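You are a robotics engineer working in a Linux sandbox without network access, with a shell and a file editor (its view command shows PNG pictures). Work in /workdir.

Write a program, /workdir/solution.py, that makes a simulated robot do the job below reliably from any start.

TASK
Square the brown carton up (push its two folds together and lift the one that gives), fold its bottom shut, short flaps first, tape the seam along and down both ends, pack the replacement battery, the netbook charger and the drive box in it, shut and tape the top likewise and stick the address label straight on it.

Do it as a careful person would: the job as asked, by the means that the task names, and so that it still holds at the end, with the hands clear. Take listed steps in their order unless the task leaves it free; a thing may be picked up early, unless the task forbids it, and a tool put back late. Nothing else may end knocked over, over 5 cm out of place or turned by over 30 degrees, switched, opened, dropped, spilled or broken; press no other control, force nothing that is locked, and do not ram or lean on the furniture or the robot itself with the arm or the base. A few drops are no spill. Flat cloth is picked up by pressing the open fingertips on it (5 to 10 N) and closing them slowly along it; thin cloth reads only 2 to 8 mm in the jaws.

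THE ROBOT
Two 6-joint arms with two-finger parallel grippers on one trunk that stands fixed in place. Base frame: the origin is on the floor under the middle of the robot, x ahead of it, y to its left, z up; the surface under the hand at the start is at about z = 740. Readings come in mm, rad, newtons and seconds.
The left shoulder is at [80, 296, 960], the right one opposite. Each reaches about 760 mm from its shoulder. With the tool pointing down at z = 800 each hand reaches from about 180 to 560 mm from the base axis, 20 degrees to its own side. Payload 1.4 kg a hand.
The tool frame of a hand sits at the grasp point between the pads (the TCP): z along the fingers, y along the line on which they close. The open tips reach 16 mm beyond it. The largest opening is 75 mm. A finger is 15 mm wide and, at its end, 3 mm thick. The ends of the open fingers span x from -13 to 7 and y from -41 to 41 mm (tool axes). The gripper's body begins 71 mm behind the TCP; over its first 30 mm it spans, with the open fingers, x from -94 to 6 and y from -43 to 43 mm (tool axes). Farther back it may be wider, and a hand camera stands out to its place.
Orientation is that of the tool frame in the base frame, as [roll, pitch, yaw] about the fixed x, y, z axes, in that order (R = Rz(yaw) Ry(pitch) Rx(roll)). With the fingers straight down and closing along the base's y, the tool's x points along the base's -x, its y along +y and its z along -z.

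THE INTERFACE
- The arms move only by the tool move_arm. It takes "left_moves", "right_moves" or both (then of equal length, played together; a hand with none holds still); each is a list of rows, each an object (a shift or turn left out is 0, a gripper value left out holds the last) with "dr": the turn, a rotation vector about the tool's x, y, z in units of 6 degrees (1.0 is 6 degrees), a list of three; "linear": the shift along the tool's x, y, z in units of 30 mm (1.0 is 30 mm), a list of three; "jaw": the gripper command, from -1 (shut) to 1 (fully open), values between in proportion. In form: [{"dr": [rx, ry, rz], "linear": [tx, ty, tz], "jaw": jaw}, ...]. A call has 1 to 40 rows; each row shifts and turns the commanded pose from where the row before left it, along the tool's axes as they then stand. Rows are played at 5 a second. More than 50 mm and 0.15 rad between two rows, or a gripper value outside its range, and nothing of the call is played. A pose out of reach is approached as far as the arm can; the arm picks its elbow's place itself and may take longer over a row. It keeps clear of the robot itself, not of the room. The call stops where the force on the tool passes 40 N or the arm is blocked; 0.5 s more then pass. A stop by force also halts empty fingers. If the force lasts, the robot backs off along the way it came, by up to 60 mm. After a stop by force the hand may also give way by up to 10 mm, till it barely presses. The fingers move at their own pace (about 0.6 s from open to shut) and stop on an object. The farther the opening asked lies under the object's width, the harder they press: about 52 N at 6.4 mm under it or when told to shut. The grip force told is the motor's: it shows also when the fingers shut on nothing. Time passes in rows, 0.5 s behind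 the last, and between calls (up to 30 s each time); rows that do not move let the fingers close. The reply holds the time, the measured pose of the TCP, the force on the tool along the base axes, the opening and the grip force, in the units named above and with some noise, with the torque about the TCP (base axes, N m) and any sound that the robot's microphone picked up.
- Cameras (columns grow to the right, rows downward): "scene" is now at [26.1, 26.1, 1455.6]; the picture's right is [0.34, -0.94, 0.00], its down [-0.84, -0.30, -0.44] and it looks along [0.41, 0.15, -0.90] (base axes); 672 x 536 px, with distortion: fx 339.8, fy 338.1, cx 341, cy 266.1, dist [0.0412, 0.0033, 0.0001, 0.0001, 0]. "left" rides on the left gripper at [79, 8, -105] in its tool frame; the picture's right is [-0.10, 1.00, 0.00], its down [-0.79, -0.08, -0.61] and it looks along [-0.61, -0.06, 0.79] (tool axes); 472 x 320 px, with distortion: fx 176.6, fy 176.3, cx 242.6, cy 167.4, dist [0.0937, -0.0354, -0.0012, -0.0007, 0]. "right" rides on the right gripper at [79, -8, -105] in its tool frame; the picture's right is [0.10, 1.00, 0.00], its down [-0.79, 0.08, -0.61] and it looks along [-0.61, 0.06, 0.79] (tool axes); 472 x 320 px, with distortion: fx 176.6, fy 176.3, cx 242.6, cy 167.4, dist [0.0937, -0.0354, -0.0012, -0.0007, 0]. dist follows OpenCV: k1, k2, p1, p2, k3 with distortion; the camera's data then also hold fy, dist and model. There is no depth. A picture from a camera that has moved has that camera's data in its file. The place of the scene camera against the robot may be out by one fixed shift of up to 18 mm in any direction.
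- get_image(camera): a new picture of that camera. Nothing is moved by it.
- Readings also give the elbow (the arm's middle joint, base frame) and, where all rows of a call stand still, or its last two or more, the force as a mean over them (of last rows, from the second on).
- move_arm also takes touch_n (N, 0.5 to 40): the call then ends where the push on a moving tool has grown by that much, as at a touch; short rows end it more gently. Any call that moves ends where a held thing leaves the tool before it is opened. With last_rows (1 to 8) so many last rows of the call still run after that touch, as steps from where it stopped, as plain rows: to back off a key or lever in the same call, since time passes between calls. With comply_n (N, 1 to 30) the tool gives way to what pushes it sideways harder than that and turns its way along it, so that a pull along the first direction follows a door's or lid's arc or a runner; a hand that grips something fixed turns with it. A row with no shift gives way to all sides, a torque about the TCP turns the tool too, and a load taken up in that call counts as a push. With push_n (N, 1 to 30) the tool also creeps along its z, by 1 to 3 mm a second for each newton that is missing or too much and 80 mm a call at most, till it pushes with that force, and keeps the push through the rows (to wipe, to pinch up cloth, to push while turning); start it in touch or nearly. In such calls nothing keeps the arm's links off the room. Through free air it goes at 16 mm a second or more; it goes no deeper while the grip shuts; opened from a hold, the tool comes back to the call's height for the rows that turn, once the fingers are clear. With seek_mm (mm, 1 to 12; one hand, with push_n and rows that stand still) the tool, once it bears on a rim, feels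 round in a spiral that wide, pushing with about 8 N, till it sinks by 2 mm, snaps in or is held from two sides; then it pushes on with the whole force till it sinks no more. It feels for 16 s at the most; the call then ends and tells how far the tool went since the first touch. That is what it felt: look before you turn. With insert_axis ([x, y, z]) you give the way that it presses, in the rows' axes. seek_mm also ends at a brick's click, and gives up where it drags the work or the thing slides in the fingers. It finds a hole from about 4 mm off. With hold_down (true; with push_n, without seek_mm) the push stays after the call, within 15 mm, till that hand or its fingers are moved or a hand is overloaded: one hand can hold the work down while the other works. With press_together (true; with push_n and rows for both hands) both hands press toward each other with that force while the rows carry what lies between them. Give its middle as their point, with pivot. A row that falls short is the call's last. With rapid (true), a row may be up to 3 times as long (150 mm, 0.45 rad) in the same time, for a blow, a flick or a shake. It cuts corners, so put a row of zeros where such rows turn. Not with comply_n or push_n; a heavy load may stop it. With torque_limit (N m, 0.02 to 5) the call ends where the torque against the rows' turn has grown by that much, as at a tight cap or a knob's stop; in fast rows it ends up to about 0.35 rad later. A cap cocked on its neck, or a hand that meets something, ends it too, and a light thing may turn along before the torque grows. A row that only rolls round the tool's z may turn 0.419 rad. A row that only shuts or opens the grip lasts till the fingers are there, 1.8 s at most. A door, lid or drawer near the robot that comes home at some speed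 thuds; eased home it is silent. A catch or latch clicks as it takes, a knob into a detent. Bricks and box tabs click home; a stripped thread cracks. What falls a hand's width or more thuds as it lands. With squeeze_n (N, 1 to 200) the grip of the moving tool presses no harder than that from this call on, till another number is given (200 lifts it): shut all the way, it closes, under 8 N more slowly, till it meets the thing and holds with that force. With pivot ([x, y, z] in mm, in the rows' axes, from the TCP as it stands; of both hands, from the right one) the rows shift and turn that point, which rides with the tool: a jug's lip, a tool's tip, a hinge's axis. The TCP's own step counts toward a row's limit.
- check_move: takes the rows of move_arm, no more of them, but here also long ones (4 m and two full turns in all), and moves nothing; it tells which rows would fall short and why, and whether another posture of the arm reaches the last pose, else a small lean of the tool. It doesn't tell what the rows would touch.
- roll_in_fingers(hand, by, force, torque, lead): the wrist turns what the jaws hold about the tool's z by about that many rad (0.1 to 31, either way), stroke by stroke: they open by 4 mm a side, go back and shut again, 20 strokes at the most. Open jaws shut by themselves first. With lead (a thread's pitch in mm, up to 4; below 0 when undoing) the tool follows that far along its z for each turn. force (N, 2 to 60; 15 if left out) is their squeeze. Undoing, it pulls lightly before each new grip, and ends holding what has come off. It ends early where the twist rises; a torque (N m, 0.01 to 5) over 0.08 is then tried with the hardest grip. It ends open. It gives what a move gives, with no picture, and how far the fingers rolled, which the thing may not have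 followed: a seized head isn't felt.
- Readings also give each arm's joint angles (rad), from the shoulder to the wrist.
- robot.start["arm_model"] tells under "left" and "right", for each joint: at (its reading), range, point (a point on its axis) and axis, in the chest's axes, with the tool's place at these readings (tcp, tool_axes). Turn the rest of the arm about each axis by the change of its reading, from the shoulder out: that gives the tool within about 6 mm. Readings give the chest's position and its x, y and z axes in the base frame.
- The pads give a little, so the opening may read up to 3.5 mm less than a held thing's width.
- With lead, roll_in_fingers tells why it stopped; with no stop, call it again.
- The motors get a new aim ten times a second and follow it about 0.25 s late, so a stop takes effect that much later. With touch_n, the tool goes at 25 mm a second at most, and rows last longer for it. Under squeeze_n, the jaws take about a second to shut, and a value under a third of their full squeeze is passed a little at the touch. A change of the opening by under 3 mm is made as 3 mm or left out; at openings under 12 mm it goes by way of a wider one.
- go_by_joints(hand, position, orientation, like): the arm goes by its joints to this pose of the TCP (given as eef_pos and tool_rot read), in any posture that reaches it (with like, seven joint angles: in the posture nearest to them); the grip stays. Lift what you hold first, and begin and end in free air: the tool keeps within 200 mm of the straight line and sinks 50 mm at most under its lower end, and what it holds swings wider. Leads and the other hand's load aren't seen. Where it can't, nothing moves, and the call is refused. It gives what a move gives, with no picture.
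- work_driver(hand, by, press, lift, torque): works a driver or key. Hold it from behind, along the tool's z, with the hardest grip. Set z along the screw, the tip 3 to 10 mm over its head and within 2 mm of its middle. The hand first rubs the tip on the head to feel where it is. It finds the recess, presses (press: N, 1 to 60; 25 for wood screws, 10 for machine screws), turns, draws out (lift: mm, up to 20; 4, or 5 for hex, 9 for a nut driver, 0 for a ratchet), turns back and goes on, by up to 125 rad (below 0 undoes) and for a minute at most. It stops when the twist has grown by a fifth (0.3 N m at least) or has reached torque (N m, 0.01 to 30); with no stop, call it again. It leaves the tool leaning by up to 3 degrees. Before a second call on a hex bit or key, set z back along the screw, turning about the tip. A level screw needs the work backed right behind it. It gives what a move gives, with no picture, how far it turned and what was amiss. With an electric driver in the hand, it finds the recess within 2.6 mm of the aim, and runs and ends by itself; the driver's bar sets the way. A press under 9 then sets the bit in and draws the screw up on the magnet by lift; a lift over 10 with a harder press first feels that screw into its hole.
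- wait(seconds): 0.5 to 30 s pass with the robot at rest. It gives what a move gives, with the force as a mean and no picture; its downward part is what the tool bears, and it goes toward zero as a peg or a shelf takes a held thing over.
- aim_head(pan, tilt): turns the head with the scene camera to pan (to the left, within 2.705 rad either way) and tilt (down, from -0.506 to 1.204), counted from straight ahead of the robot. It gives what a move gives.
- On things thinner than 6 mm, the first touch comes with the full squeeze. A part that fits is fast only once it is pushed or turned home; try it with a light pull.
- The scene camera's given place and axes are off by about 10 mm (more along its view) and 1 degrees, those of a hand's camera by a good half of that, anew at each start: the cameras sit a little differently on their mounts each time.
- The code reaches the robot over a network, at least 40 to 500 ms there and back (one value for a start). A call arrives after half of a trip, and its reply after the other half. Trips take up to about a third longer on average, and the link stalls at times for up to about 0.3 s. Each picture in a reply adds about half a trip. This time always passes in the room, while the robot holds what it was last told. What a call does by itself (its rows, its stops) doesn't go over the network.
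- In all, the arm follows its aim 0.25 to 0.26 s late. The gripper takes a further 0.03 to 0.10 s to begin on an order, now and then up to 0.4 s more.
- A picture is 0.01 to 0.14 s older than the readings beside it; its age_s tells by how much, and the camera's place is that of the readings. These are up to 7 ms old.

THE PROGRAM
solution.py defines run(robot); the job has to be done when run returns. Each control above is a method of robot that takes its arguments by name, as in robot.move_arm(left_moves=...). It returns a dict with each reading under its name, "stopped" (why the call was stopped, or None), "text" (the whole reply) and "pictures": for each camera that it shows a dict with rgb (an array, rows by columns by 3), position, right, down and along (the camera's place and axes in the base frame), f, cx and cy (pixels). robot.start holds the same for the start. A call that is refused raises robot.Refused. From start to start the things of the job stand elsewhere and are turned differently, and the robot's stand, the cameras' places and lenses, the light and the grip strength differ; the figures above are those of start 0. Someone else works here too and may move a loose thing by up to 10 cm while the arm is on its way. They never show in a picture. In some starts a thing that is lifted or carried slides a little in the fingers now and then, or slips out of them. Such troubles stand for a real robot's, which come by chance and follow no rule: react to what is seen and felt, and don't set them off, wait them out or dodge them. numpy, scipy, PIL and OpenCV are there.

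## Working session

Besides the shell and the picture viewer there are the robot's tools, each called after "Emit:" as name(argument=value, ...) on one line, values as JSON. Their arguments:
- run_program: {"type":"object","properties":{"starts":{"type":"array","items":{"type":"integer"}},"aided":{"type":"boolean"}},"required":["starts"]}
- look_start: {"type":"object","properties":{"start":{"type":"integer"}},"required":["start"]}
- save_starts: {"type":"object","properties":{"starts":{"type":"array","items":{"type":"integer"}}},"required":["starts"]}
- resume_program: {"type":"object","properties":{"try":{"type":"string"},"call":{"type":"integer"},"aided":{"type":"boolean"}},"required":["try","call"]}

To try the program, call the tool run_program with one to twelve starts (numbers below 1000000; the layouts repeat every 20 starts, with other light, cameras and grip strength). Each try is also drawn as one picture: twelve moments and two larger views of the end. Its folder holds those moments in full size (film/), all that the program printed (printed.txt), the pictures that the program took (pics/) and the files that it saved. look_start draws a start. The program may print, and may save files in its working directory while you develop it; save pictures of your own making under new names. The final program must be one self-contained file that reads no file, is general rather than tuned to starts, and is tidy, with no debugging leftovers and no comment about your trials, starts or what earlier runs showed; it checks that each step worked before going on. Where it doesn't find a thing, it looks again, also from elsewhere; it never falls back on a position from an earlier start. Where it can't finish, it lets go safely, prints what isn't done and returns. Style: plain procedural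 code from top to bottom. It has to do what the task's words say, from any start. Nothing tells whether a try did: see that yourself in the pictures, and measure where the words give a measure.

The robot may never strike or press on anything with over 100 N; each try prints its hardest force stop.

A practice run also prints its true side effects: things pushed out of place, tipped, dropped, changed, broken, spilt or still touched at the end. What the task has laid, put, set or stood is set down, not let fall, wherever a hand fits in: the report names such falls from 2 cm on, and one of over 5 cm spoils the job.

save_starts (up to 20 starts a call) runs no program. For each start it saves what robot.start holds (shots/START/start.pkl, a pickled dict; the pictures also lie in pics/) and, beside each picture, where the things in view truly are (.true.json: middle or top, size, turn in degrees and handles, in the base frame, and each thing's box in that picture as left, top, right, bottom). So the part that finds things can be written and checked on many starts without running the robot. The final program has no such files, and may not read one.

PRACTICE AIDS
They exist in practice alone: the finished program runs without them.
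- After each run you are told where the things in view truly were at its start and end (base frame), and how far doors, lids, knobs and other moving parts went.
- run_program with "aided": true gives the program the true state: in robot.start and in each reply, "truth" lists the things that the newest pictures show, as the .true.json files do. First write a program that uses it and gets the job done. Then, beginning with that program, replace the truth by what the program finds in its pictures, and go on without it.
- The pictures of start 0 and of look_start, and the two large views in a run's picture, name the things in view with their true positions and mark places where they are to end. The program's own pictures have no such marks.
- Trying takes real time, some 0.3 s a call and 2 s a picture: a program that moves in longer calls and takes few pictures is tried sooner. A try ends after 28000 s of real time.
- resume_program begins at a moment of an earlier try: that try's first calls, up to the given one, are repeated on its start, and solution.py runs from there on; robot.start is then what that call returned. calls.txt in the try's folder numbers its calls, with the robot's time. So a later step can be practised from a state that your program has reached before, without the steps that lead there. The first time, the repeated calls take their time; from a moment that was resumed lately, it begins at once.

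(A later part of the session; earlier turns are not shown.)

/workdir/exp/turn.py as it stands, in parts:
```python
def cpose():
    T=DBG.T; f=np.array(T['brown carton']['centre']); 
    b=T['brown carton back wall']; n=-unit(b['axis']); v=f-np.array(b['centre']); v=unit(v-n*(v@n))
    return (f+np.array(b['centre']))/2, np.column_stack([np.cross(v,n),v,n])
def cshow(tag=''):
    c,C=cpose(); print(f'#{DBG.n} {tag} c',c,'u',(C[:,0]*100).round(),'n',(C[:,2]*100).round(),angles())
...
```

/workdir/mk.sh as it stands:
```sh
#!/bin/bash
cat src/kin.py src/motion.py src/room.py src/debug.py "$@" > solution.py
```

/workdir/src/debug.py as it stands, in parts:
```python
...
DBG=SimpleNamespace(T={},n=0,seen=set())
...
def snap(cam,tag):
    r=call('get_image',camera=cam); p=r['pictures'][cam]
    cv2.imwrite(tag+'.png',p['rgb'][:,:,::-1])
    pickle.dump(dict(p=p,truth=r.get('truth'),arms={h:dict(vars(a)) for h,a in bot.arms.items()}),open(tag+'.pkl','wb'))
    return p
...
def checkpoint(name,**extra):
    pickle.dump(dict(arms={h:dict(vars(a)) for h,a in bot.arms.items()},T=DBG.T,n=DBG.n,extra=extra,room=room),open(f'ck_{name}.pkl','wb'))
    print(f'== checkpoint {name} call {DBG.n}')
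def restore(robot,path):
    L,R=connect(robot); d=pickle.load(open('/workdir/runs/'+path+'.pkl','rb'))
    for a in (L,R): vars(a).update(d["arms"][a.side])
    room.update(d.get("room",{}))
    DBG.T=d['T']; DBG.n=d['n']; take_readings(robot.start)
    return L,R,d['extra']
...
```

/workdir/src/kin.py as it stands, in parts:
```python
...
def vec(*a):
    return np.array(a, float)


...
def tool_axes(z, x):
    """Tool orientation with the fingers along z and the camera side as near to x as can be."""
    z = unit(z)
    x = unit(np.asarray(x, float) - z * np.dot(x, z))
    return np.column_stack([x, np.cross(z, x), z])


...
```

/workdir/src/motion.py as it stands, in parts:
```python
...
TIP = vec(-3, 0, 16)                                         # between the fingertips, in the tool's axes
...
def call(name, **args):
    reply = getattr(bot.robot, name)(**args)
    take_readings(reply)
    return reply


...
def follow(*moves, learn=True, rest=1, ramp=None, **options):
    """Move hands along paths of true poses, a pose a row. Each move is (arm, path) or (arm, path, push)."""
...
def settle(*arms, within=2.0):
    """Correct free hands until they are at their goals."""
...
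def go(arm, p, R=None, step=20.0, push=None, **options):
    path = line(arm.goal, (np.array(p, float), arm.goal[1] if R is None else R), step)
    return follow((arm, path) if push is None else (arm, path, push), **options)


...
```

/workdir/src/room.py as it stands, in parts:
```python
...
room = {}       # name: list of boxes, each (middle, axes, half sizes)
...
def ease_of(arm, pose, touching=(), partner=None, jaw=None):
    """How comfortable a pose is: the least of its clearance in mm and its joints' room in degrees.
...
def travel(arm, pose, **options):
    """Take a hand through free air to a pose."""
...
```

```bash
cd /workdir
cat > exp/flap.py <<'EOF'
def cframe():
    call('get_image',camera='scene'); T=DBG.T; c,C=cpose(); a=np.radians(T['brown carton']['yaw']); u=vec(np.cos(a),np.sin(a),0)
    return c,u*np.sign(-u[1]),np.cross(Z,u*np.sign(-u[1]))
def arc_point(hinge,inward,th,r): return hinge+r*(Z*np.cos(np.radians(th))+inward*np.sin(np.radians(th)))
EOF
cat > exp/e28.py <<'EOF'
def run(robot):
    L,R,_=restore(robot,'031_start3/ck_a'); c,u,w=cframe(); c[2]=0; room['carton']=[(c+Z*856,np.column_stack([u,w,Z]),vec(113,73,116))]
    L.jaw=R.jaw=0; S=((L,u),(R,-u)); T={}
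    for a,inw in S: T[a.side]=tool_axes(-Z+inw*0.42+w*0.35,-w)
    def P(a,inw,th,r=None):
        r=np.interp(th,[0,90],[56,46]) if r is None else r
        p=arc_point(c-inw*111.5+Z*898,inw,th,r)+4*(Z*np.sin(np.radians(th))-inw*np.cos(np.radians(th)))
        return p-T[a.side]@TIP,T[a.side]
    print([[round(ease_of(a,P(a,inw,th),touching=('carton',))) for th in (-15,40,90,135)] for a,inw in S])
    for a,inw in S: travel(a,P(a,inw,-20))
    settle(L,R); last=-20
    for top,hold in ((92,0),(92,10),(115,0),(135,0),(135,8),(150,0)):
        follow(*[(a,[P(a,inw,th) for th in np.arange(last,top+1,6)]+[P(a,inw,top)]) for a,inw in S],learn=False); cshow('at%d'%top)
        if hold: call('wait',seconds=hold)
        last=max(-20,top-90)
        follow(*[(a,[P(a,inw,th) for th in np.arange(top,last-1,-8)]) for a,inw in S],learn=False); cshow('  off')
    call('wait',seconds=20); cshow('20s'); 
    for a,inw in S: go(a,a.goal[0]+Z*60-inw*60)
    snap('scene','s1'); checkpoint('a')
EOF
./mk.sh exp/turn.py exp/flap.py exp/e28.py
```

```text
(no output)
```

Emit:
resume_program(try="031_start3", call=55, aided=true)

```text
start 3: the program ran to its end; ended at 214 s after 25 calls; force stops 0; side effects: none; picture: runs/032_start3/film.png
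truly, at the start (base frame, mm): brown carton middle [420.0, -30.0, 742.0], turned -90.0 degrees; replacement battery middle [490.0, 289.0, 749.0], turned -27.0 degrees; brown carton inside top [380.0, -30.0, 813.0], turned -90.0 degrees; netbook charger middle [488.0, 151.0, 754.0], turned -9.0 degrees; drive box middle [614.0, 28.0, 751.0], turned 123.0 degrees; address label middle [650.0, -190.0, 815.0], turned -90.0 degrees; brown carton back bottom flap middle [339.0, -170.0, 751.0], turned to 0.0 degrees (shut 90.0, open 0.0); brown carton front bottom flap middle [339.0, -30.0, 742.0], turned to 0.0 degrees (shut 90.0, open 0.0); brown carton back wall middle [420.0, -170.0, 751.0], turned to 178.0 degrees (shut 90.0, open 0.0); brown carton left bottom flap middle [343.0, 10.0, 748.0], turned to 0.0 degrees (shut 90.0, open 0.0); brown carton left wall middle [420.0, 10.0, 748.0], turned to 2.0 degrees (shut 90.0, open 0.0); brown carton back top flap middle [501.0, -170.0, 751.0], turned to 0.0 degrees (shut 90.0, open 0.0); brown carton front top flap middle [501.0, -30.0, 742.0], turned to 0.0 degrees (shut 90.0, open 0.0); brown carton left top flap middle [497.0, 10.0, 748.0], turned to 0.0 degrees (shut 90.0, open 0.0); red tape gun middle [464.0, -406.0, 769.0], turned 10.0 degrees; label feeder middle [676.0, -190.0, 777.0], turned -90.0 degrees
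truly, at the end (base frame, mm): brown carton middle [333.0, -37.0, 856.0], turned -93.0 degrees; replacement battery middle [490.0, 289.0, 749.0], turned -27.0 degrees; brown carton inside top [405.0, -41.0, 896.0], turned -93.0 degrees; netbook charger middle [488.0, 151.0, 754.0], turned -9.0 degrees; drive box middle [614.0, 28.0, 751.0], turned 123.0 degrees; address label middle [650.0, -190.0, 815.0], turned -90.0 degrees; brown carton right bottom flap middle [401.0, -125.0, 918.0], turned to 57.2 degrees (shut 90.0, open 0.0); brown carton left bottom flap middle [407.0, 35.0, 910.0], turned to 70.1 degrees (shut 90.0, open 0.0); brown carton left wall middle [410.0, 68.0, 856.0], turned to 87.9 degrees (shut 90.0, open 0.0); brown carton right wall middle [399.0, -155.0, 856.0], turned to 87.9 degrees (shut 90.0, open 0.0); brown carton back bottom flap middle [477.0, -50.0, 938.0], turned to -1.4 degrees (shut 90.0, open 0.0); brown carton front bottom flap middle [332.0, -37.0, 938.0], turned to -0.8 degrees (shut 90.0, open 0.0); brown carton back wall middle [476.0, -49.0, 856.0], turned to 92.1 degrees (shut 90.0, open 0.0); brown carton left top flap middle [410.0, 68.0, 779.0], turned to 0.7 degrees (shut 90.0, open 0.0); brown carton right top flap middle [399.0, -154.0, 779.0], turned to 1.2 degrees (shut 90.0, open 0.0); brown carton front top flap middle [334.0, -38.0, 775.0], turned to 1.6 degrees (shut 90.0, open 0.0)
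truly, parts that move: brown carton back bottom flap turns from 90 (shut) to 0 (open) degrees: 0 at the start, -11 to 6.2 on the way, -1.4 at the end; brown carton front bottom flap turns from 90 (shut) to 0 (open) degrees: 0 at the start, -0.8 to 0.3 on the way, -0.8 at the end; brown carton back wall turns from 90 (shut) to 0 (open) degrees: 178 at the start, 88 to 178 on the way, 92.1 at the end; brown carton left bottom flap turns from 90 (shut) to 0 (open) degrees: 0 at the start, -0.1 to 122.1 on the way, 70.1 at the end; brown carton left wall turns from 90 (shut) to 0 (open) degrees: 2 at the start, 2 to 92 on the way, 87.9 at the end; brown carton back top flap turns from 90 (shut) to 0 (open) degrees: 0 at the start, -1.1 to 7.7 on the way, 1.1 at the end; brown carton front top flap turns from 90 (shut) to 0 (open) degrees: 0 at the start, -0.1 to 2 on the way, 1.6 at the end; brown carton left top flap turns from 90 (shut) to 0 (open) degrees: 0 at the start, 0 to 0.7 on the way, 0.7 at the end
[[62, 33, -8, -28], [62, 33, -8, -28]]
#63 at92 c [426. -44. 856.] u [  -7. -100.    0.] n [  -0.   -0. -100.] lbf:77 lw:87 rbf:76
#64   off c [414.5 -45.5 856. ] u [  -9. -100.    0.] n [  -0.   -0. -100.] lbf:38 lw:86 rbf:38
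#65 at92 c [418.5 -46.5 856. ] u [  -8. -100.    0.] n [  -0.   -0. -100.] btf:2 lbf:77 lw:87 rbf:76
#67   off c [412.5 -46.  856. ] u [  -8. -100.    0.] n [  -0.   -0. -100.] btf:2 lbf:45 lw:87 rbf:45
#68 at115 c [416.  -46.5 856. ] u [  -8. -100.    0.] n [  -0.   -0. -100.] btf:3 lbf:99 lw:87 rbf:95
#69   off c [409. -45. 856.] u [  -7. -100.    0.] n [  -0.   -0. -100.] btf:3 lbf:52 lw:87 rbf:50
#70 at135 c [417.5 -45.  856. ] u [  -7. -100.    0.] n [  -0.   -0. -100.] btf:7 lbf:111 lw:87 rbf:96
#71   off c [407.5 -45.  856. ] u [  -7. -100.    0.] n [  -0.   -0. -100.] btf:7 lbf:60 lw:87 rbf:54
#72 at135 c [415.5 -44.5 856.5] u [  -8. -100.    0.] n [  -1.   -0. -100.] btf:7 lbf:111 lw:87 rbf:95
#74   off c [405.5 -44.  856. ] u [  -7. -100.    0.] n [  -0.   -0. -100.] btf:7 lbf:66 lw:88 rbf:56
#75 at150 c [416.5 -44.  857. ] u [  -8. -100.    0.] n [  -2.   -0. -100.] btf:7 lbf:122 lw:87 rbf:97
#76   off c [404.5 -43.5 856. ] u [  -8. -100.    0.] n [  -0.   -0. -100.] btf:7 lbf:71 lw:88 rbf:65
#77 20s c [404.5 -43.  856. ] u [  -8. -100.    0.] n [  -0.   -0. -100.] btf:7 lbf:70 lw:87 rbf:62
== checkpoint a call 80
```

```bash
cd /workdir && ls && ls exp src runs | head -120
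```

```text
cal0.py
cal1.py
cal2.py
dev.py
exp
last.sh
lay.py
mk.sh
montage.py
off.py
pics
rect.py
runs
scan1.py
scan2.py
scan3.py
scan4.py
scan5.py
scan6.py
shots
solution.py
src
start0
tmp
exp:
e1.py
e10.py
e11.py
e12.py
e13.py
e14.py
e15.py
e16.py
e17.py
e18.py
e19.py
e2.py
e20.py
e21.py
e22.py
e23.py
e24.py
e25.py
e26.py
e27.py
e28.py
e3.py
e4.py
e5.py
e6.py
e7.py
e8.py
e9.py
flap.py
fork.py
gun.py
sq.py
sq2.py
turn.py

runs:
002_start6
003_start0
004_start14
005_start14
006_start14
006_start3
007_start3
008_start3
009_start3
010_start3
011_start3
012_start3
013_start3
014_start3
015_start3
016_start3
017_start3
018_start3
019_start3
020_start3
021_start3
022_start3
023_start3
024_start3
025_start3
026_start3
027_start3
028_start3
029_start14
030_start14
031_start3
032_start3

src:
cam0.py
debug.py
edge0.py
kin.py
motion.py
motion0.py
room.py
```

```bash
cd /workdir && cat src/kin.py src/motion.py
```

```text
from types import SimpleNamespace

import numpy as np
import cv2
from scipy.spatial.transform import Rotation as Rot

X, Y, Z = np.eye(3)
SIDES = ("left", "right")
JOINT_LO = np.array([-2.583, -1.536, 0.035, -1.536, 0.035, -2.059])
JOINT_HI = np.array([3.019, 2.059, 3.054, 1.536, 3.107, 2.059])


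def vec(*a):
    return np.array(a, float)


def unit(v):
    return np.asarray(v, float) / np.linalg.norm(v)


def turn(axis, deg):
    return Rot.from_rotvec(unit(axis) * np.radians(deg)).as_matrix()


def rotvec(R):
    return Rot.from_matrix(R).as_rotvec()


def tool_axes(z, x):
    """Tool orientation with the fingers along z and the camera side as near to x as can be."""
    z = unit(z)
    x = unit(np.asarray(x, float) - z * np.dot(x, z))
    return np.column_stack([x, np.cross(z, x), z])


def _ry(a):
    c, s = np.cos(a), np.sin(a)
    return np.array([[c, 0, s], [0, 1, 0], [-s, 0, c]])


def _rz(a):
    c, s = np.cos(a), np.sin(a)
    return np.array([[c, -s, 0], [s, c, 0], [0, 0, 1]])


def _rx(a):
    c, s = np.cos(a), np.sin(a)
    return np.array([[1, 0, 0], [0, c, -s], [0, s, c]])


TOOL0 = np.array([[0., 0, 1], [0, 1, 0], [-1, 0, 0]])


def forward(side, q):
    """TCP pose, and a point and the axis of each of the six joints."""
    s = 1 if side == "left" else -1
    p, R = vec(60, 300 * s, 960), _rz(-s * q[0])
    pts, axes = [p], [-s * Z]
    for step, a in ((vec(20, 0, 0), q[1]), (vec(0, 0, 264), q[2] - np.pi / 2), (vec(245, 0, 60), q[3])):
        p = p + R @ step
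        R = R @ _ry(a)
        pts.append(p)
        axes.append(R[:, 1])
    p = p + R @ vec(74, 0, 0)
    pts += [p, p]
    axes.append(s * R[:, 2])
    R = R @ _rz(s * (q[4] - np.pi / 2))
    axes.append(-s * R[:, 0])
    R = R @ _rx(-s * q[5])
    return p + R @ vec(166.3, 0, -44), R @ TOOL0, np.array(pts), np.array(axes)


def wrap(a):
    return (a + np.pi) % (2 * np.pi) - np.pi


def inverse(side, p, R):
    """Joint angles for a TCP pose and their least distance from a limit in rad (negative: out of reach)."""
    s = 1 if side == "left" else -1
    w = p - R @ vec(44, 0, 166.3) - vec(60, 300 * s, 960)
    yaw = np.arctan2(w[1], w[0])
    H = _rz(-yaw) @ R @ TOOL0.T
    pitch = np.arctan2(-H[2, 0], H[0, 0])
    swing = np.arcsin(np.clip(H[1, 0], -1, 1))
    K = (_ry(pitch) @ _rz(swing)).T @ H
    roll = np.arctan2(K[2, 1], K[1, 1])
    r = np.hypot(w[0], w[1]) - 20 - 74 * np.cos(pitch)
    h = w[2] + 74 * np.sin(pitch)
    a, b, d = 264.0, np.hypot(245, 60), np.hypot(r, h)
    cos_elbow = (d * d - a * a - b * b) / (2 * a * b)
    bend = np.arccos(np.clip(cos_elbow, -1, 1))
    q2 = np.arctan2(r, h) - np.arctan2(b * np.sin(bend), a + b * np.cos(bend))
    q3 = bend + np.arctan2(60, 245)
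    q = vec(-s * yaw, q2, q3, wrap(pitch - q2 - q3 + np.pi / 2), np.pi / 2 + s * swing, -s * roll)
    margin = min(np.min(q - JOINT_LO), np.min(JOINT_HI - q), (a + b - d) / 100)
    return q, margin

# ---------------------------------------------------------------- moving the soft arms

STICTION = np.radians([0.35, 1.15, 0.95, 1.2, 0.95, 0.9])    # how far a joint's aim must lead it
LAG = vec(0, 0, 0, 1.1, 1.1, 1.1)                            # the wrist trails by this many rows
STIFFNESS = vec(80, 80, 80, 10, 10, 10)                      # N m / rad
FLEX = np.radians([0, 0.03, 0, 0.8, 0.8, 0.8])               # rad / N m, not seen by the readings

TIP = vec(-3, 0, 16)                                         # between the fingertips, in the tool's axes

bot = SimpleNamespace(robot=None, reply=None, arms={})


class Trouble(Exception):
    """A step of the job did not work."""


def call(name, **args):
    reply = getattr(bot.robot, name)(**args)
    take_readings(reply)
    return reply


def take_readings(reply):
    if "left_eef_pos" not in reply:
        return
    bot.reply = reply
    for arm in bot.arms.values():
        p = np.array(reply[arm.side + "_eef_pos"])
        R = Rot.from_euler("xyz", reply[arm.side + "_tool_rot"]).as_matrix()
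        told = np.array(reply[arm.side + "_joint angles"])[[0, 1, 3, 4, 5, 6]]
        solved = inverse(arm.side, p, R)[0]
        arm.q = (told + solved) / 2 if np.abs(told - solved).max() < 0.006 else told
        arm.width = reply[arm.side + "_gripper_width"]
        arm.force = np.array(reply[arm.side + "_ft_force"])


def connect(robot):
    bot.robot = robot
    bot.arms = {side: SimpleNamespace(side=side, bias=np.zeros(6), drive=np.zeros(6), cal=np.zeros(15),
                                      load=None, holds=(), push=np.zeros(3), point=TIP, jaw=75.0) for side in SIDES}
    take_readings(robot.start)
    for arm in bot.arms.values():
        arm.aim = forward(arm.side, arm.q)[:2]
        arm.goal = pose_of(arm)
    return bot.arms["left"], bot.arms["right"]


def joint_torques(arm, q, force, at):
    """Torques that a force at a tool point puts on the joints."""
    p, R, pts, axes = forward(arm.side, q)
    return (np.cross(p + R @ at - pts, force) * axes).sum(1) / 1000


def outer_torques(arm, q, push):
    """Torques on the joints from what the hand carries and from what it pushes on."""
    torques = joint_torques(arm, q, -push, arm.point) if push.any() else np.zeros(6)
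    return torques + joint_torques(arm, q, -Z * arm.load[0], arm.load[1]) if arm.load else torques


def flex(arm, q, push=None):
    own_weight = joint_torques(arm, q, -Z * 9.0, vec(-38, 0, -110))
    return FLEX * (own_weight + outer_torques(arm, q, arm.push if push is None else push))


def true_pose(side, q, cal):
    p, R = forward(side, q + cal[:6])[:2]
    return p + cal[6:9], R


def pose_of(arm):
    """Where the hand truly is."""
    return true_pose(arm.side, arm.q + flex(arm, arm.q), arm.cal)


def joints_for(arm, p, R, push=None):
    """The readings at which the hand truly has this pose, and their distance from the limits."""
    q, margin = inverse(arm.side, p - arm.cal[6:9], R)
    q = q - arm.cal[:6] - flex(arm, q, push)
    return q, min(margin + 0.1, np.min(q - JOINT_LO), np.min(JOINT_HI - q)) if margin > 0 else margin


def extra_aim(arm, q, push):
    """How far the aim must lie off the joints to bear the load and to push with a force."""
    return -outer_torques(arm, q, push) / STIFFNESS


def aims_for(arm, path, push):
    """Aim poses, one for each pose of the path, that make up for friction, lag and load."""
    pushes = [arm.push + (push - arm.push) * min(1, (i + 1) / min(4, len(path))) for i in range(len(path))]
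    qs = np.array([joints_for(arm, p, R, force)[0] for (p, R), force in zip(path, pushes)])
    drive, last, aims = arm.drive.copy(), arm.q, []
    speed = np.diff(np.vstack([qs[:1], qs, qs[-1:]]), axis=0)
    for i, q in enumerate(qs):
        moving = np.abs(q - last) > 0.0017
        drive = np.where(moving, np.clip(drive + np.sign(q - last), -1, 1), drive)
        drive = np.where(~moving & (np.abs(drive) < 1) & (drive != arm.drive), np.sign(drive - arm.drive), drive)
        last = np.where(moving, q, last)
        q = q + arm.bias + drive * STICTION + LAG * (speed[i] + speed[i + 1]) / 2 + extra_aim(arm, q, pushes[i])
        q = np.clip(q, JOINT_LO + 0.012, JOINT_HI - 0.012)
        q[2] = max(q[2], 0.36)
        aims.append((forward(arm.side, q)[:2], drive))
    return aims


def row_count(a, b):
    return int(max(1, np.ceil(np.linalg.norm(b[0] - a[0]) / 48), np.ceil(np.linalg.norm(rotvec(a[1].T @ b[1])) / 0.145)))


def blend(a, b, u):
    return a[0] + (b[0] - a[0]) * u, a[1] @ Rot.from_rotvec(rotvec(a[1].T @ b[1]) * u).as_matrix()


def row_between(a, b, jaw):
    return {"linear": (a[1].T @ (b[0] - a[0]) / 30).tolist(),
            "dr": (np.degrees(rotvec(a[1].T @ b[1])) / 6).tolist(), "jaw": float(np.clip(jaw / 37.5 - 1, -1, 1))}


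def follow(*moves, learn=True, rest=1, ramp=None, **options):
    """Move hands along paths of true poses, a pose a row. Each move is (arm, path) or (arm, path, push)."""
    n = max(len(m[1]) for m in moves) + rest
    arms = [m[0] for m in moves]
    before = [arm.q for arm in arms]
    plans = []
    for arm, path, *push in moves:
        push = np.array(push[0], float) if push else arm.push
        plans.append(aims_for(arm, list(path) + [path[-1]] * (n - len(path)), push))
        arm.goal, arm.push = path[-1], push
    steps = [[(arm.aim, arm.drive) for arm in arms]]
    for i in range(n):
        last = steps[-1]
        parts = max(row_count(a[0], plan[i][0]) for a, plan in zip(last, plans))
        for k in range(1, parts + 1):
            steps.append([(blend(a[0], plan[i][0], k / parts), plan[i][1]) for a, plan in zip(last, plans)])
    stopped = None
    for first in range(0, len(steps) - 1, 40):
        part = steps[first:first + 41]
        jaws = [[arm.jaw if ramp is None else np.interp(first + i, [-1, len(steps) - 2 - rest], [ramp, arm.jaw])
                 for i in range(40)] for arm in arms]
        rows = {arm.side + "_moves": [row_between(a[k][0], b[k][0], jaw) for a, b, jaw in zip(part, part[1:], jaws[k])]
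                for k, arm in enumerate(arms)}
        reply = call("move_arm", **rows, **options)
        for k, arm in enumerate(arms):
            arm.aim, arm.drive = part[-1][k]
        stopped = reply["stopped"] or next((reply[key] for key in reply if "out of reach" in key), None)
        if stopped:
            for arm in arms:
                arm.aim, arm.drive = forward(arm.side, arm.q)[:2], np.zeros(6)
                arm.goal, arm.bias, arm.push = pose_of(arm), np.zeros(6), np.zeros(3)
            return stopped
    if learn:
        for arm, q0 in zip(arms, before):
            lead = inverse(arm.side, *arm.aim)[0] - arm.q - extra_aim(arm, arm.q, arm.push)
            slid = (arm.q - q0) * arm.drive > 0.002
            arm.bias = np.where(slid, lead - arm.drive * STICTION, np.clip(arm.bias, lead - STICTION, lead + STICTION))
            arm.bias = np.where(~slid & ((joints_for(arm, *arm.goal)[0] - arm.q) * arm.drive > 0.002),
                                lead - arm.drive * STICTION, arm.bias)
    return None


def eased(n):
    u = np.arange(1, n + 1) / n
    return u * u * (3 - 2 * u) * 0.6 + u * 0.4


def line(a, b, step=20.0):
    """Poses from a to b, about step mm (or step / 300 rad) apart."""
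    size = max(np.linalg.norm(b[0] - a[0]), 300 * np.linalg.norm(rotvec(a[1].T @ b[1])))
    return [blend(a, b, u) for u in eased(int(np.ceil(size / step)) + 1)]


def swing(arm, a, b, step=0.07):
    """Poses from a to b with the joints turning evenly."""
    qa, qb = (inverse(arm.side, p - arm.cal[6:9], R)[0] for p, R in (a, b))
    size = max(np.abs(qb - qa).max(), np.linalg.norm(b[0] - a[0]) / 350)
    poses = [forward(arm.side, qa + (qb - qa) * u)[:2] for u in eased(int(np.ceil(size / step)) + 1)]
    return [(p + arm.cal[6:9], R) for p, R in poses]


def miss(arm):
    p, R = pose_of(arm)
    return np.linalg.norm(p - arm.goal[0]) + 60 * np.linalg.norm(rotvec(R.T @ arm.goal[1]))


def settle(*arms, within=2.0):
    """Correct free hands until they are at their goals."""
    for _ in range(4):
        off = [arm for arm in arms if miss(arm) > within]
        if not off:
            break
        follow(*[(arm, [arm.goal]) for arm in off], rest=2)


def go(arm, p, R=None, step=20.0, push=None, **options):
    path = line(arm.goal, (np.array(p, float), arm.goal[1] if R is None else R), step)
    return follow((arm, path) if push is None else (arm, path, push), **options)


def set_jaw(arm, width, **options):
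    arm.jaw = width
    return call("move_arm", **{arm.side + "_moves": [row_between(arm.aim, arm.aim, width)] * 2}, **options)
```

```bash
cd /workdir && cat src/room.py src/debug.py mk.sh last.sh
```

```text
# ---------------------------------------------------------------- keeping clear of things

TABLE = 740.0
HAND = np.array([(-12, 22, -86, 26), (-12, -22, -86, 26), (-72, 22, -86, 26), (-72, -22, -86, 26), (-44, 0, -125, 36),
                 (20, 0, -128, 10), (48, 0, -124, 10), (86, 0, -114, 21)], float)     # balls: tool x, y, z, radius
FINGER = np.array([(-3, 2, 10, 6), (-5, 3, -3, 8), (-10, 5, -20, 12), (-16, 8, -38, 16), (-10, 14, -58, 17),
                   (-40, 10, -60, 15)], float)
CHEST = (vec(0, 0, 700), np.eye(3), vec(160, 425, 200))
NECK = (vec(0, 0, 1200), np.eye(3), vec(45, 45, 300))
room = {}       # name: list of boxes, each (middle, axes, half sizes)


def carried(p, R, balls):
    return np.c_[p + balls[:, :3] @ R.T, balls[:, 3]]


def body(arm, q, jaw=None):
    """Balls that cover the fingers (the first twelve), the hand, the arm and what the hand holds."""
    p, R, pts, axes = forward(arm.side, q + arm.cal[:6])
    finger = FINGER + vec(0, (arm.jaw if jaw is None else jaw) / 2, 0, 0)
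    hand = carried(p, R, np.vstack([finger, finger * vec(1, -1, 1, 1), HAND]))
    along = turn(axes[2], np.degrees(np.arctan2(60, 245))) @ unit(pts[3] - pts[2])
    motor = pts[4] + 50 * axes[4] * (1 if arm.side == "left" else -1)
    links = [(*pts[4], 40), (*motor, 36), (*pts[2], 55)]
    links += [(*(pts[3] - along * d), 42) for d in range(0, 251, 50)]
    links += [(*(pts[2] + (pts[1] - pts[2]) * u), 45) for u in (0.25, 0.5)]
    balls = np.vstack([hand, links] + ([carried(p, R, arm.holds)] if len(arm.holds) else []))
    balls[:, :3] += arm.cal[6:9]
    return balls


def box_gap(balls, box):
    d = np.abs((balls[:, :3] - box[0]) @ box[1]) - box[2]
    return np.linalg.norm(np.maximum(d, 0), axis=1) + np.minimum(d.max(1), 0) - balls[:, 3]


def ball_gap(a, b):
    return (np.linalg.norm(a[:, None, :3] - b[None, :, :3], axis=2) - a[:, None, 3] - b[None, :, 3]).min(1)


def other(arm):
    return bot.arms["right" if arm.side == "left" else "left"]


def gaps(balls, partner=None, skip=()):
    """Each ball's distance from the table, the things on it, the trunk and the other arm."""
    gap = np.minimum(box_gap(balls, CHEST), box_gap(balls, NECK))
    if "table" not in skip:
        gap = np.minimum(gap, balls[:, 2] - balls[:, 3] - TABLE)
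    for name, boxes in room.items():
        if name not in skip:
            for box in boxes:
                gap = np.minimum(gap, box_gap(balls, box))
    if partner is not None:
        gap = np.minimum(gap, ball_gap(balls, partner) - 25)
    return gap


def ease_of(arm, pose, touching=(), partner=None, jaw=None):
    """How comfortable a pose is: the least of its clearance in mm and its joints' room in degrees.

    The fingers and what they hold may be at the things named in touching."""
    q, margin = joints_for(arm, *pose)
    if margin < 0:
        return np.degrees(margin) - 50
    balls = body(arm, q, jaw)
    partner = body(other(arm), other(arm).q) if partner is None else partner
    gap = gaps(balls, partner)
    if touching:
        near = np.r_[0:12, len(balls) - len(arm.holds):len(balls)]
        gap[near] = gaps(balls[near], partner, touching)
    return min(gap.min(), np.degrees(margin) * 1.5)


def joint_steps(vias, step):
    """Joint angles along straight legs from via to via, about step rad apart."""
    qs = []
    for a, b in zip(vias, vias[1:]):
        size = np.abs((b - a) * vec(1.5, 1.5, 1.2, 1, 1, 0.7)).max()
        qs += [a + (b - a) * u for u in eased(int(np.ceil(size / step)) + 1)]
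    return qs


def route(arm, goal, want=30.0):
    """Joint angles along a way to the goal angles that keeps clear, or None."""
    start = joints_for(arm, *arm.goal)[0]
    partner = body(other(arm), other(arm).q)
    ends = [gaps(body(arm, q), partner) for q in (start, goal)]

    def lack(a, b):
        worst = 0.0
        for q in joint_steps([a, b], 0.09):
            allowed = [np.minimum(gap - 3 + 25 * np.abs(q - end).max(), want) for gap, end in zip(ends, (start, goal))]
            worst = max(worst, (np.minimum(*allowed) - gaps(body(arm, q), partner)).max())
            if worst > best[0]:
                break
        return worst

    best = (1e9, None)
    chance = np.random.default_rng(0)
    up = vec(0, -0.3, -0.1, 0.1, 0, 0)
    for trial in range(300):
        if trial == 0:
            vias = []
        elif trial < 8:
            vias = [(start + goal) / 2 + up * trial / 2] if trial % 2 else [start + up * trial / 3, goal + up * trial / 3]
        else:
            spread = min(0.15 + trial / 300, 0.7)
            vias = [start + (goal - start) * u + up * chance.uniform(0, 2) + chance.normal(0, spread, 6)
                    for u in ((0.5,), (0.15, 0.85))[trial % 2]]
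        vias = [start] + [np.clip(q, np.maximum(JOINT_LO + 0.1, vec(-9, -9, 0.45, -9, -9, -9)), JOINT_HI - 0.1)
                          for q in vias] + [goal]
        worst = 0.0
        for a, b in zip(vias, vias[1:]):
            if worst < best[0]:
                worst = max(worst, lack(a, b))
        if worst < best[0]:
            best = (worst, vias)
        if best[0] <= trial / 12 or (trial > 200 and best[0] < want - 8):
            break
    return joint_steps(best[1], 0.085) if best[0] < want - 8 else None


def travel(arm, pose, **options):
    """Take a hand through free air to a pose."""
    goal, margin = joints_for(arm, *pose)
    qs = route(arm, goal) if margin > 0 else None
    if qs is None:
        raise Trouble("the %s arm finds no free way" % arm.side)
    stopped = follow((arm, [true_pose(arm.side, q + flex(arm, q), arm.cal) for q in qs], np.zeros(3)), **options)
    if stopped:
        raise Trouble("the %s arm was stopped on its way: %s" % (arm.side, stopped))


def park(arm):
    q = vec(-0.95, 0.0, 1.25, 1.2, np.pi / 2, 0)
    travel(arm, true_pose(arm.side, q, arm.cal))

import pickle
np.set_printoptions(precision=1,suppress=True,linewidth=170)
DBG=SimpleNamespace(T={},n=0,seen=set())
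_call=call
def call(name,**args):
    r=_call(name,**args); DBG.n+=1
    for t in r.get('truth') or []: DBG.T[t['name']]=t
    for k in r:
        if k not in DBG.seen and k not in bot.robot.start and 'allow a turn' not in k and 'mean' not in k and k not in('taken','stops so far') and 'stopped in' not in k: print(f'  [{DBG.n}] {k}: {str(r[k])[:230]}')
    if r.get('stopped'): print(f'  [{DBG.n}] STOP',r['stopped'][:200])
    return r
def snap(cam,tag):
    r=call('get_image',camera=cam); p=r['pictures'][cam]
    cv2.imwrite(tag+'.png',p['rgb'][:,:,::-1])
    pickle.dump(dict(p=p,truth=r.get('truth'),arms={h:dict(vars(a)) for h,a in bot.arms.items()}),open(tag+'.pkl','wb'))
    return p
def show(arm,tag=''):
    p,R=pose_of(arm)
    print(f'#{DBG.n} {tag} {arm.side[0]} p',p,'err',p-arm.goal[0],np.degrees(rotvec(R@arm.goal[1].T)),'F',arm.force,'w',arm.width,'bias',np.degrees(arm.bias))
def carton(tag=''):
    T=DBG.T; c=T['brown carton']
    print(f'#{DBG.n} {tag} carton',c['centre'],c['yaw'],c['tilt'],angles())
def angles(): return ' '.join('%s:%d'%(''.join(w[0] for w in n.split()[2:]),t['now']) for n,t in sorted(DBG.T.items()) if 'now' in t and abs(t['now'])>2.5 and not n.endswith(('back wall','right wall')))
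DOWN=tool_axes(-Z,-X)
CAL={3:{'left':np.r_[np.radians([0.3,-0.8,0.8,-2.0,0.7,0.3]),-5,3,4,4,2,-1,np.radians([-.1,.2,-.3])],'right':np.r_[np.radians([0.7,-0.3,0.2,0.5,2.0,0.2]),2,0,-4,1,8,9,np.radians([.8,-.6,.2])]}}
CAL[14]={'left':np.r_[np.radians([-.3,-.5,1.3,3.7,.4,-1.1]),19,-2,0,-1,6,2,np.radians([-.3,.1,1.1])],'right':np.r_[np.radians([-.4,.1,1.2,.1,-.1,-1.1]),3,1,3,-12,0,-2,np.radians([.2,-.1,-1.1])]}
def begin(robot,s=3):
    L,R=connect(robot)
    for t in robot.start.get('truth') or []: DBG.T[t['name']]=t
    for a in (L,R):
        a.cal=CAL[s][a.side]; a.goal=pose_of(a)
    return L,R
def cam_pose(h,cam,target,rollrange=range(-180,180,10),lift=0.25,floor=820):
    sg=1 if h=='left' else -1
    al=unit(vec(-0.61,-0.06*sg,0.79)); dn=unit(vec(-0.79,-0.08*sg,-0.61))
    C=tool_axes(al-lift*dn,dn); best=None
    for a in rollrange:
        d=unit(target-cam)
        W=turn(d,a)@tool_axes(d,Z+0.01*X); R=W@C.T; p=cam-R@vec(79,8*sg,-105)
        m=inverse(h,p,R)[1]
        low=min((p+R@vec(*v))[2] for v in ((0,41,16),(0,-41,16),(-94,43,-71),(-94,-43,-71),(100,0,-105),(-44,80,-100),(-44,-80,-100)))
        sc=min(m,0.3)+min(low-floor,0)/100-abs(a)*1e-4
        if best is None or sc>best[0]: best=(sc,p,R,m,low,a)
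    return best
def brief(arm,tag=''):
    p,R=pose_of(arm)
    print(f'   {tag} {arm.side[0]} p',p,'err',p-arm.goal[0],np.degrees(rotvec(R@arm.goal[1].T)),'F',arm.force)
import os,copy
def checkpoint(name,**extra):
    pickle.dump(dict(arms={h:dict(vars(a)) for h,a in bot.arms.items()},T=DBG.T,n=DBG.n,extra=extra,room=room),open(f'ck_{name}.pkl','wb'))
    print(f'== checkpoint {name} call {DBG.n}')
def restore(robot,path):
    L,R=connect(robot); d=pickle.load(open('/workdir/runs/'+path+'.pkl','rb'))
    for a in (L,R): vars(a).update(d["arms"][a.side])
    room.update(d.get("room",{}))
    DBG.T=d['T']; DBG.n=d['n']; take_readings(robot.start)
    return L,R,d['extra']
def frame():
    c=DBG.T['brown carton']; a=np.radians(c['yaw'])
    u=vec(np.cos(a),np.sin(a),0)   # from left fold to right fold
    return np.array(c['centre'])*vec(1,1,0),u,np.cross(Z,u)
def ang(): return DBG.T['brown carton left wall']['now']
def tip(p,R,at=(-3,0,16)): return (p-R@vec(*at),R)
def look(arm,cam,target,tag,**k):
    sc,p,R,m,low,a=cam_pose(arm.side,np.array(cam,float),np.array(target,float),**k)
    if m<0.03 or sc<-0.1: print('bad view',tag,round(m,2),round(low)); return
    follow((arm,swing(arm,arm.goal,(p,R)))); call('wait',seconds=0.6); snap(arm.side,tag)
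def gunframe():
    g=DBG.T['red tape gun']; return np.array(g['centre']),turn(Z,g['yaw'])
def truth_room():
    for n,t in DBG.T.items():
        if 'size' in t and 'centre' in t and 'brown' not in n:
            room[n]=[(np.array(t['centre']),turn(Z,t['yaw']),np.array(t['size'])/2)]
    room.setdefault('carton leaflet',[(vec(809,120,873),turn(Z,-90),vec(210,97,133))])
def view_pose(arm,cam,target,lift=0.3):
    sg=1 if arm.side=='left' else -1
    al=unit(vec(-0.61,-0.06*sg,0.79)); dn=unit(vec(-0.79,-0.08*sg,-0.61)); C=tool_axes(al-lift*dn,dn); d=unit(target-cam); best=None
    for a in range(-180,180,15):
        R=turn(d,a)@tool_axes(d,Z+0.01*X)@C.T; pose=(cam-R@vec(79,8*sg,-105),R); e=ease_of(arm,pose)
        if best is None or e>best[0]: best=(e,pose)
    return best
def look(arm,cam,target,tag,**k):
    e,pose=view_pose(arm,np.array(cam,float),np.array(target,float),**k)
    if e<8: print('bad view',tag,round(e)); return
    travel(arm,pose); call('wait',seconds=0.6); snap(arm.side,tag)
#!/bin/bash
cat src/kin.py src/motion.py src/room.py src/debug.py "$@" > solution.py
#!/bin/bash
ls -d runs/* | tail -1
```

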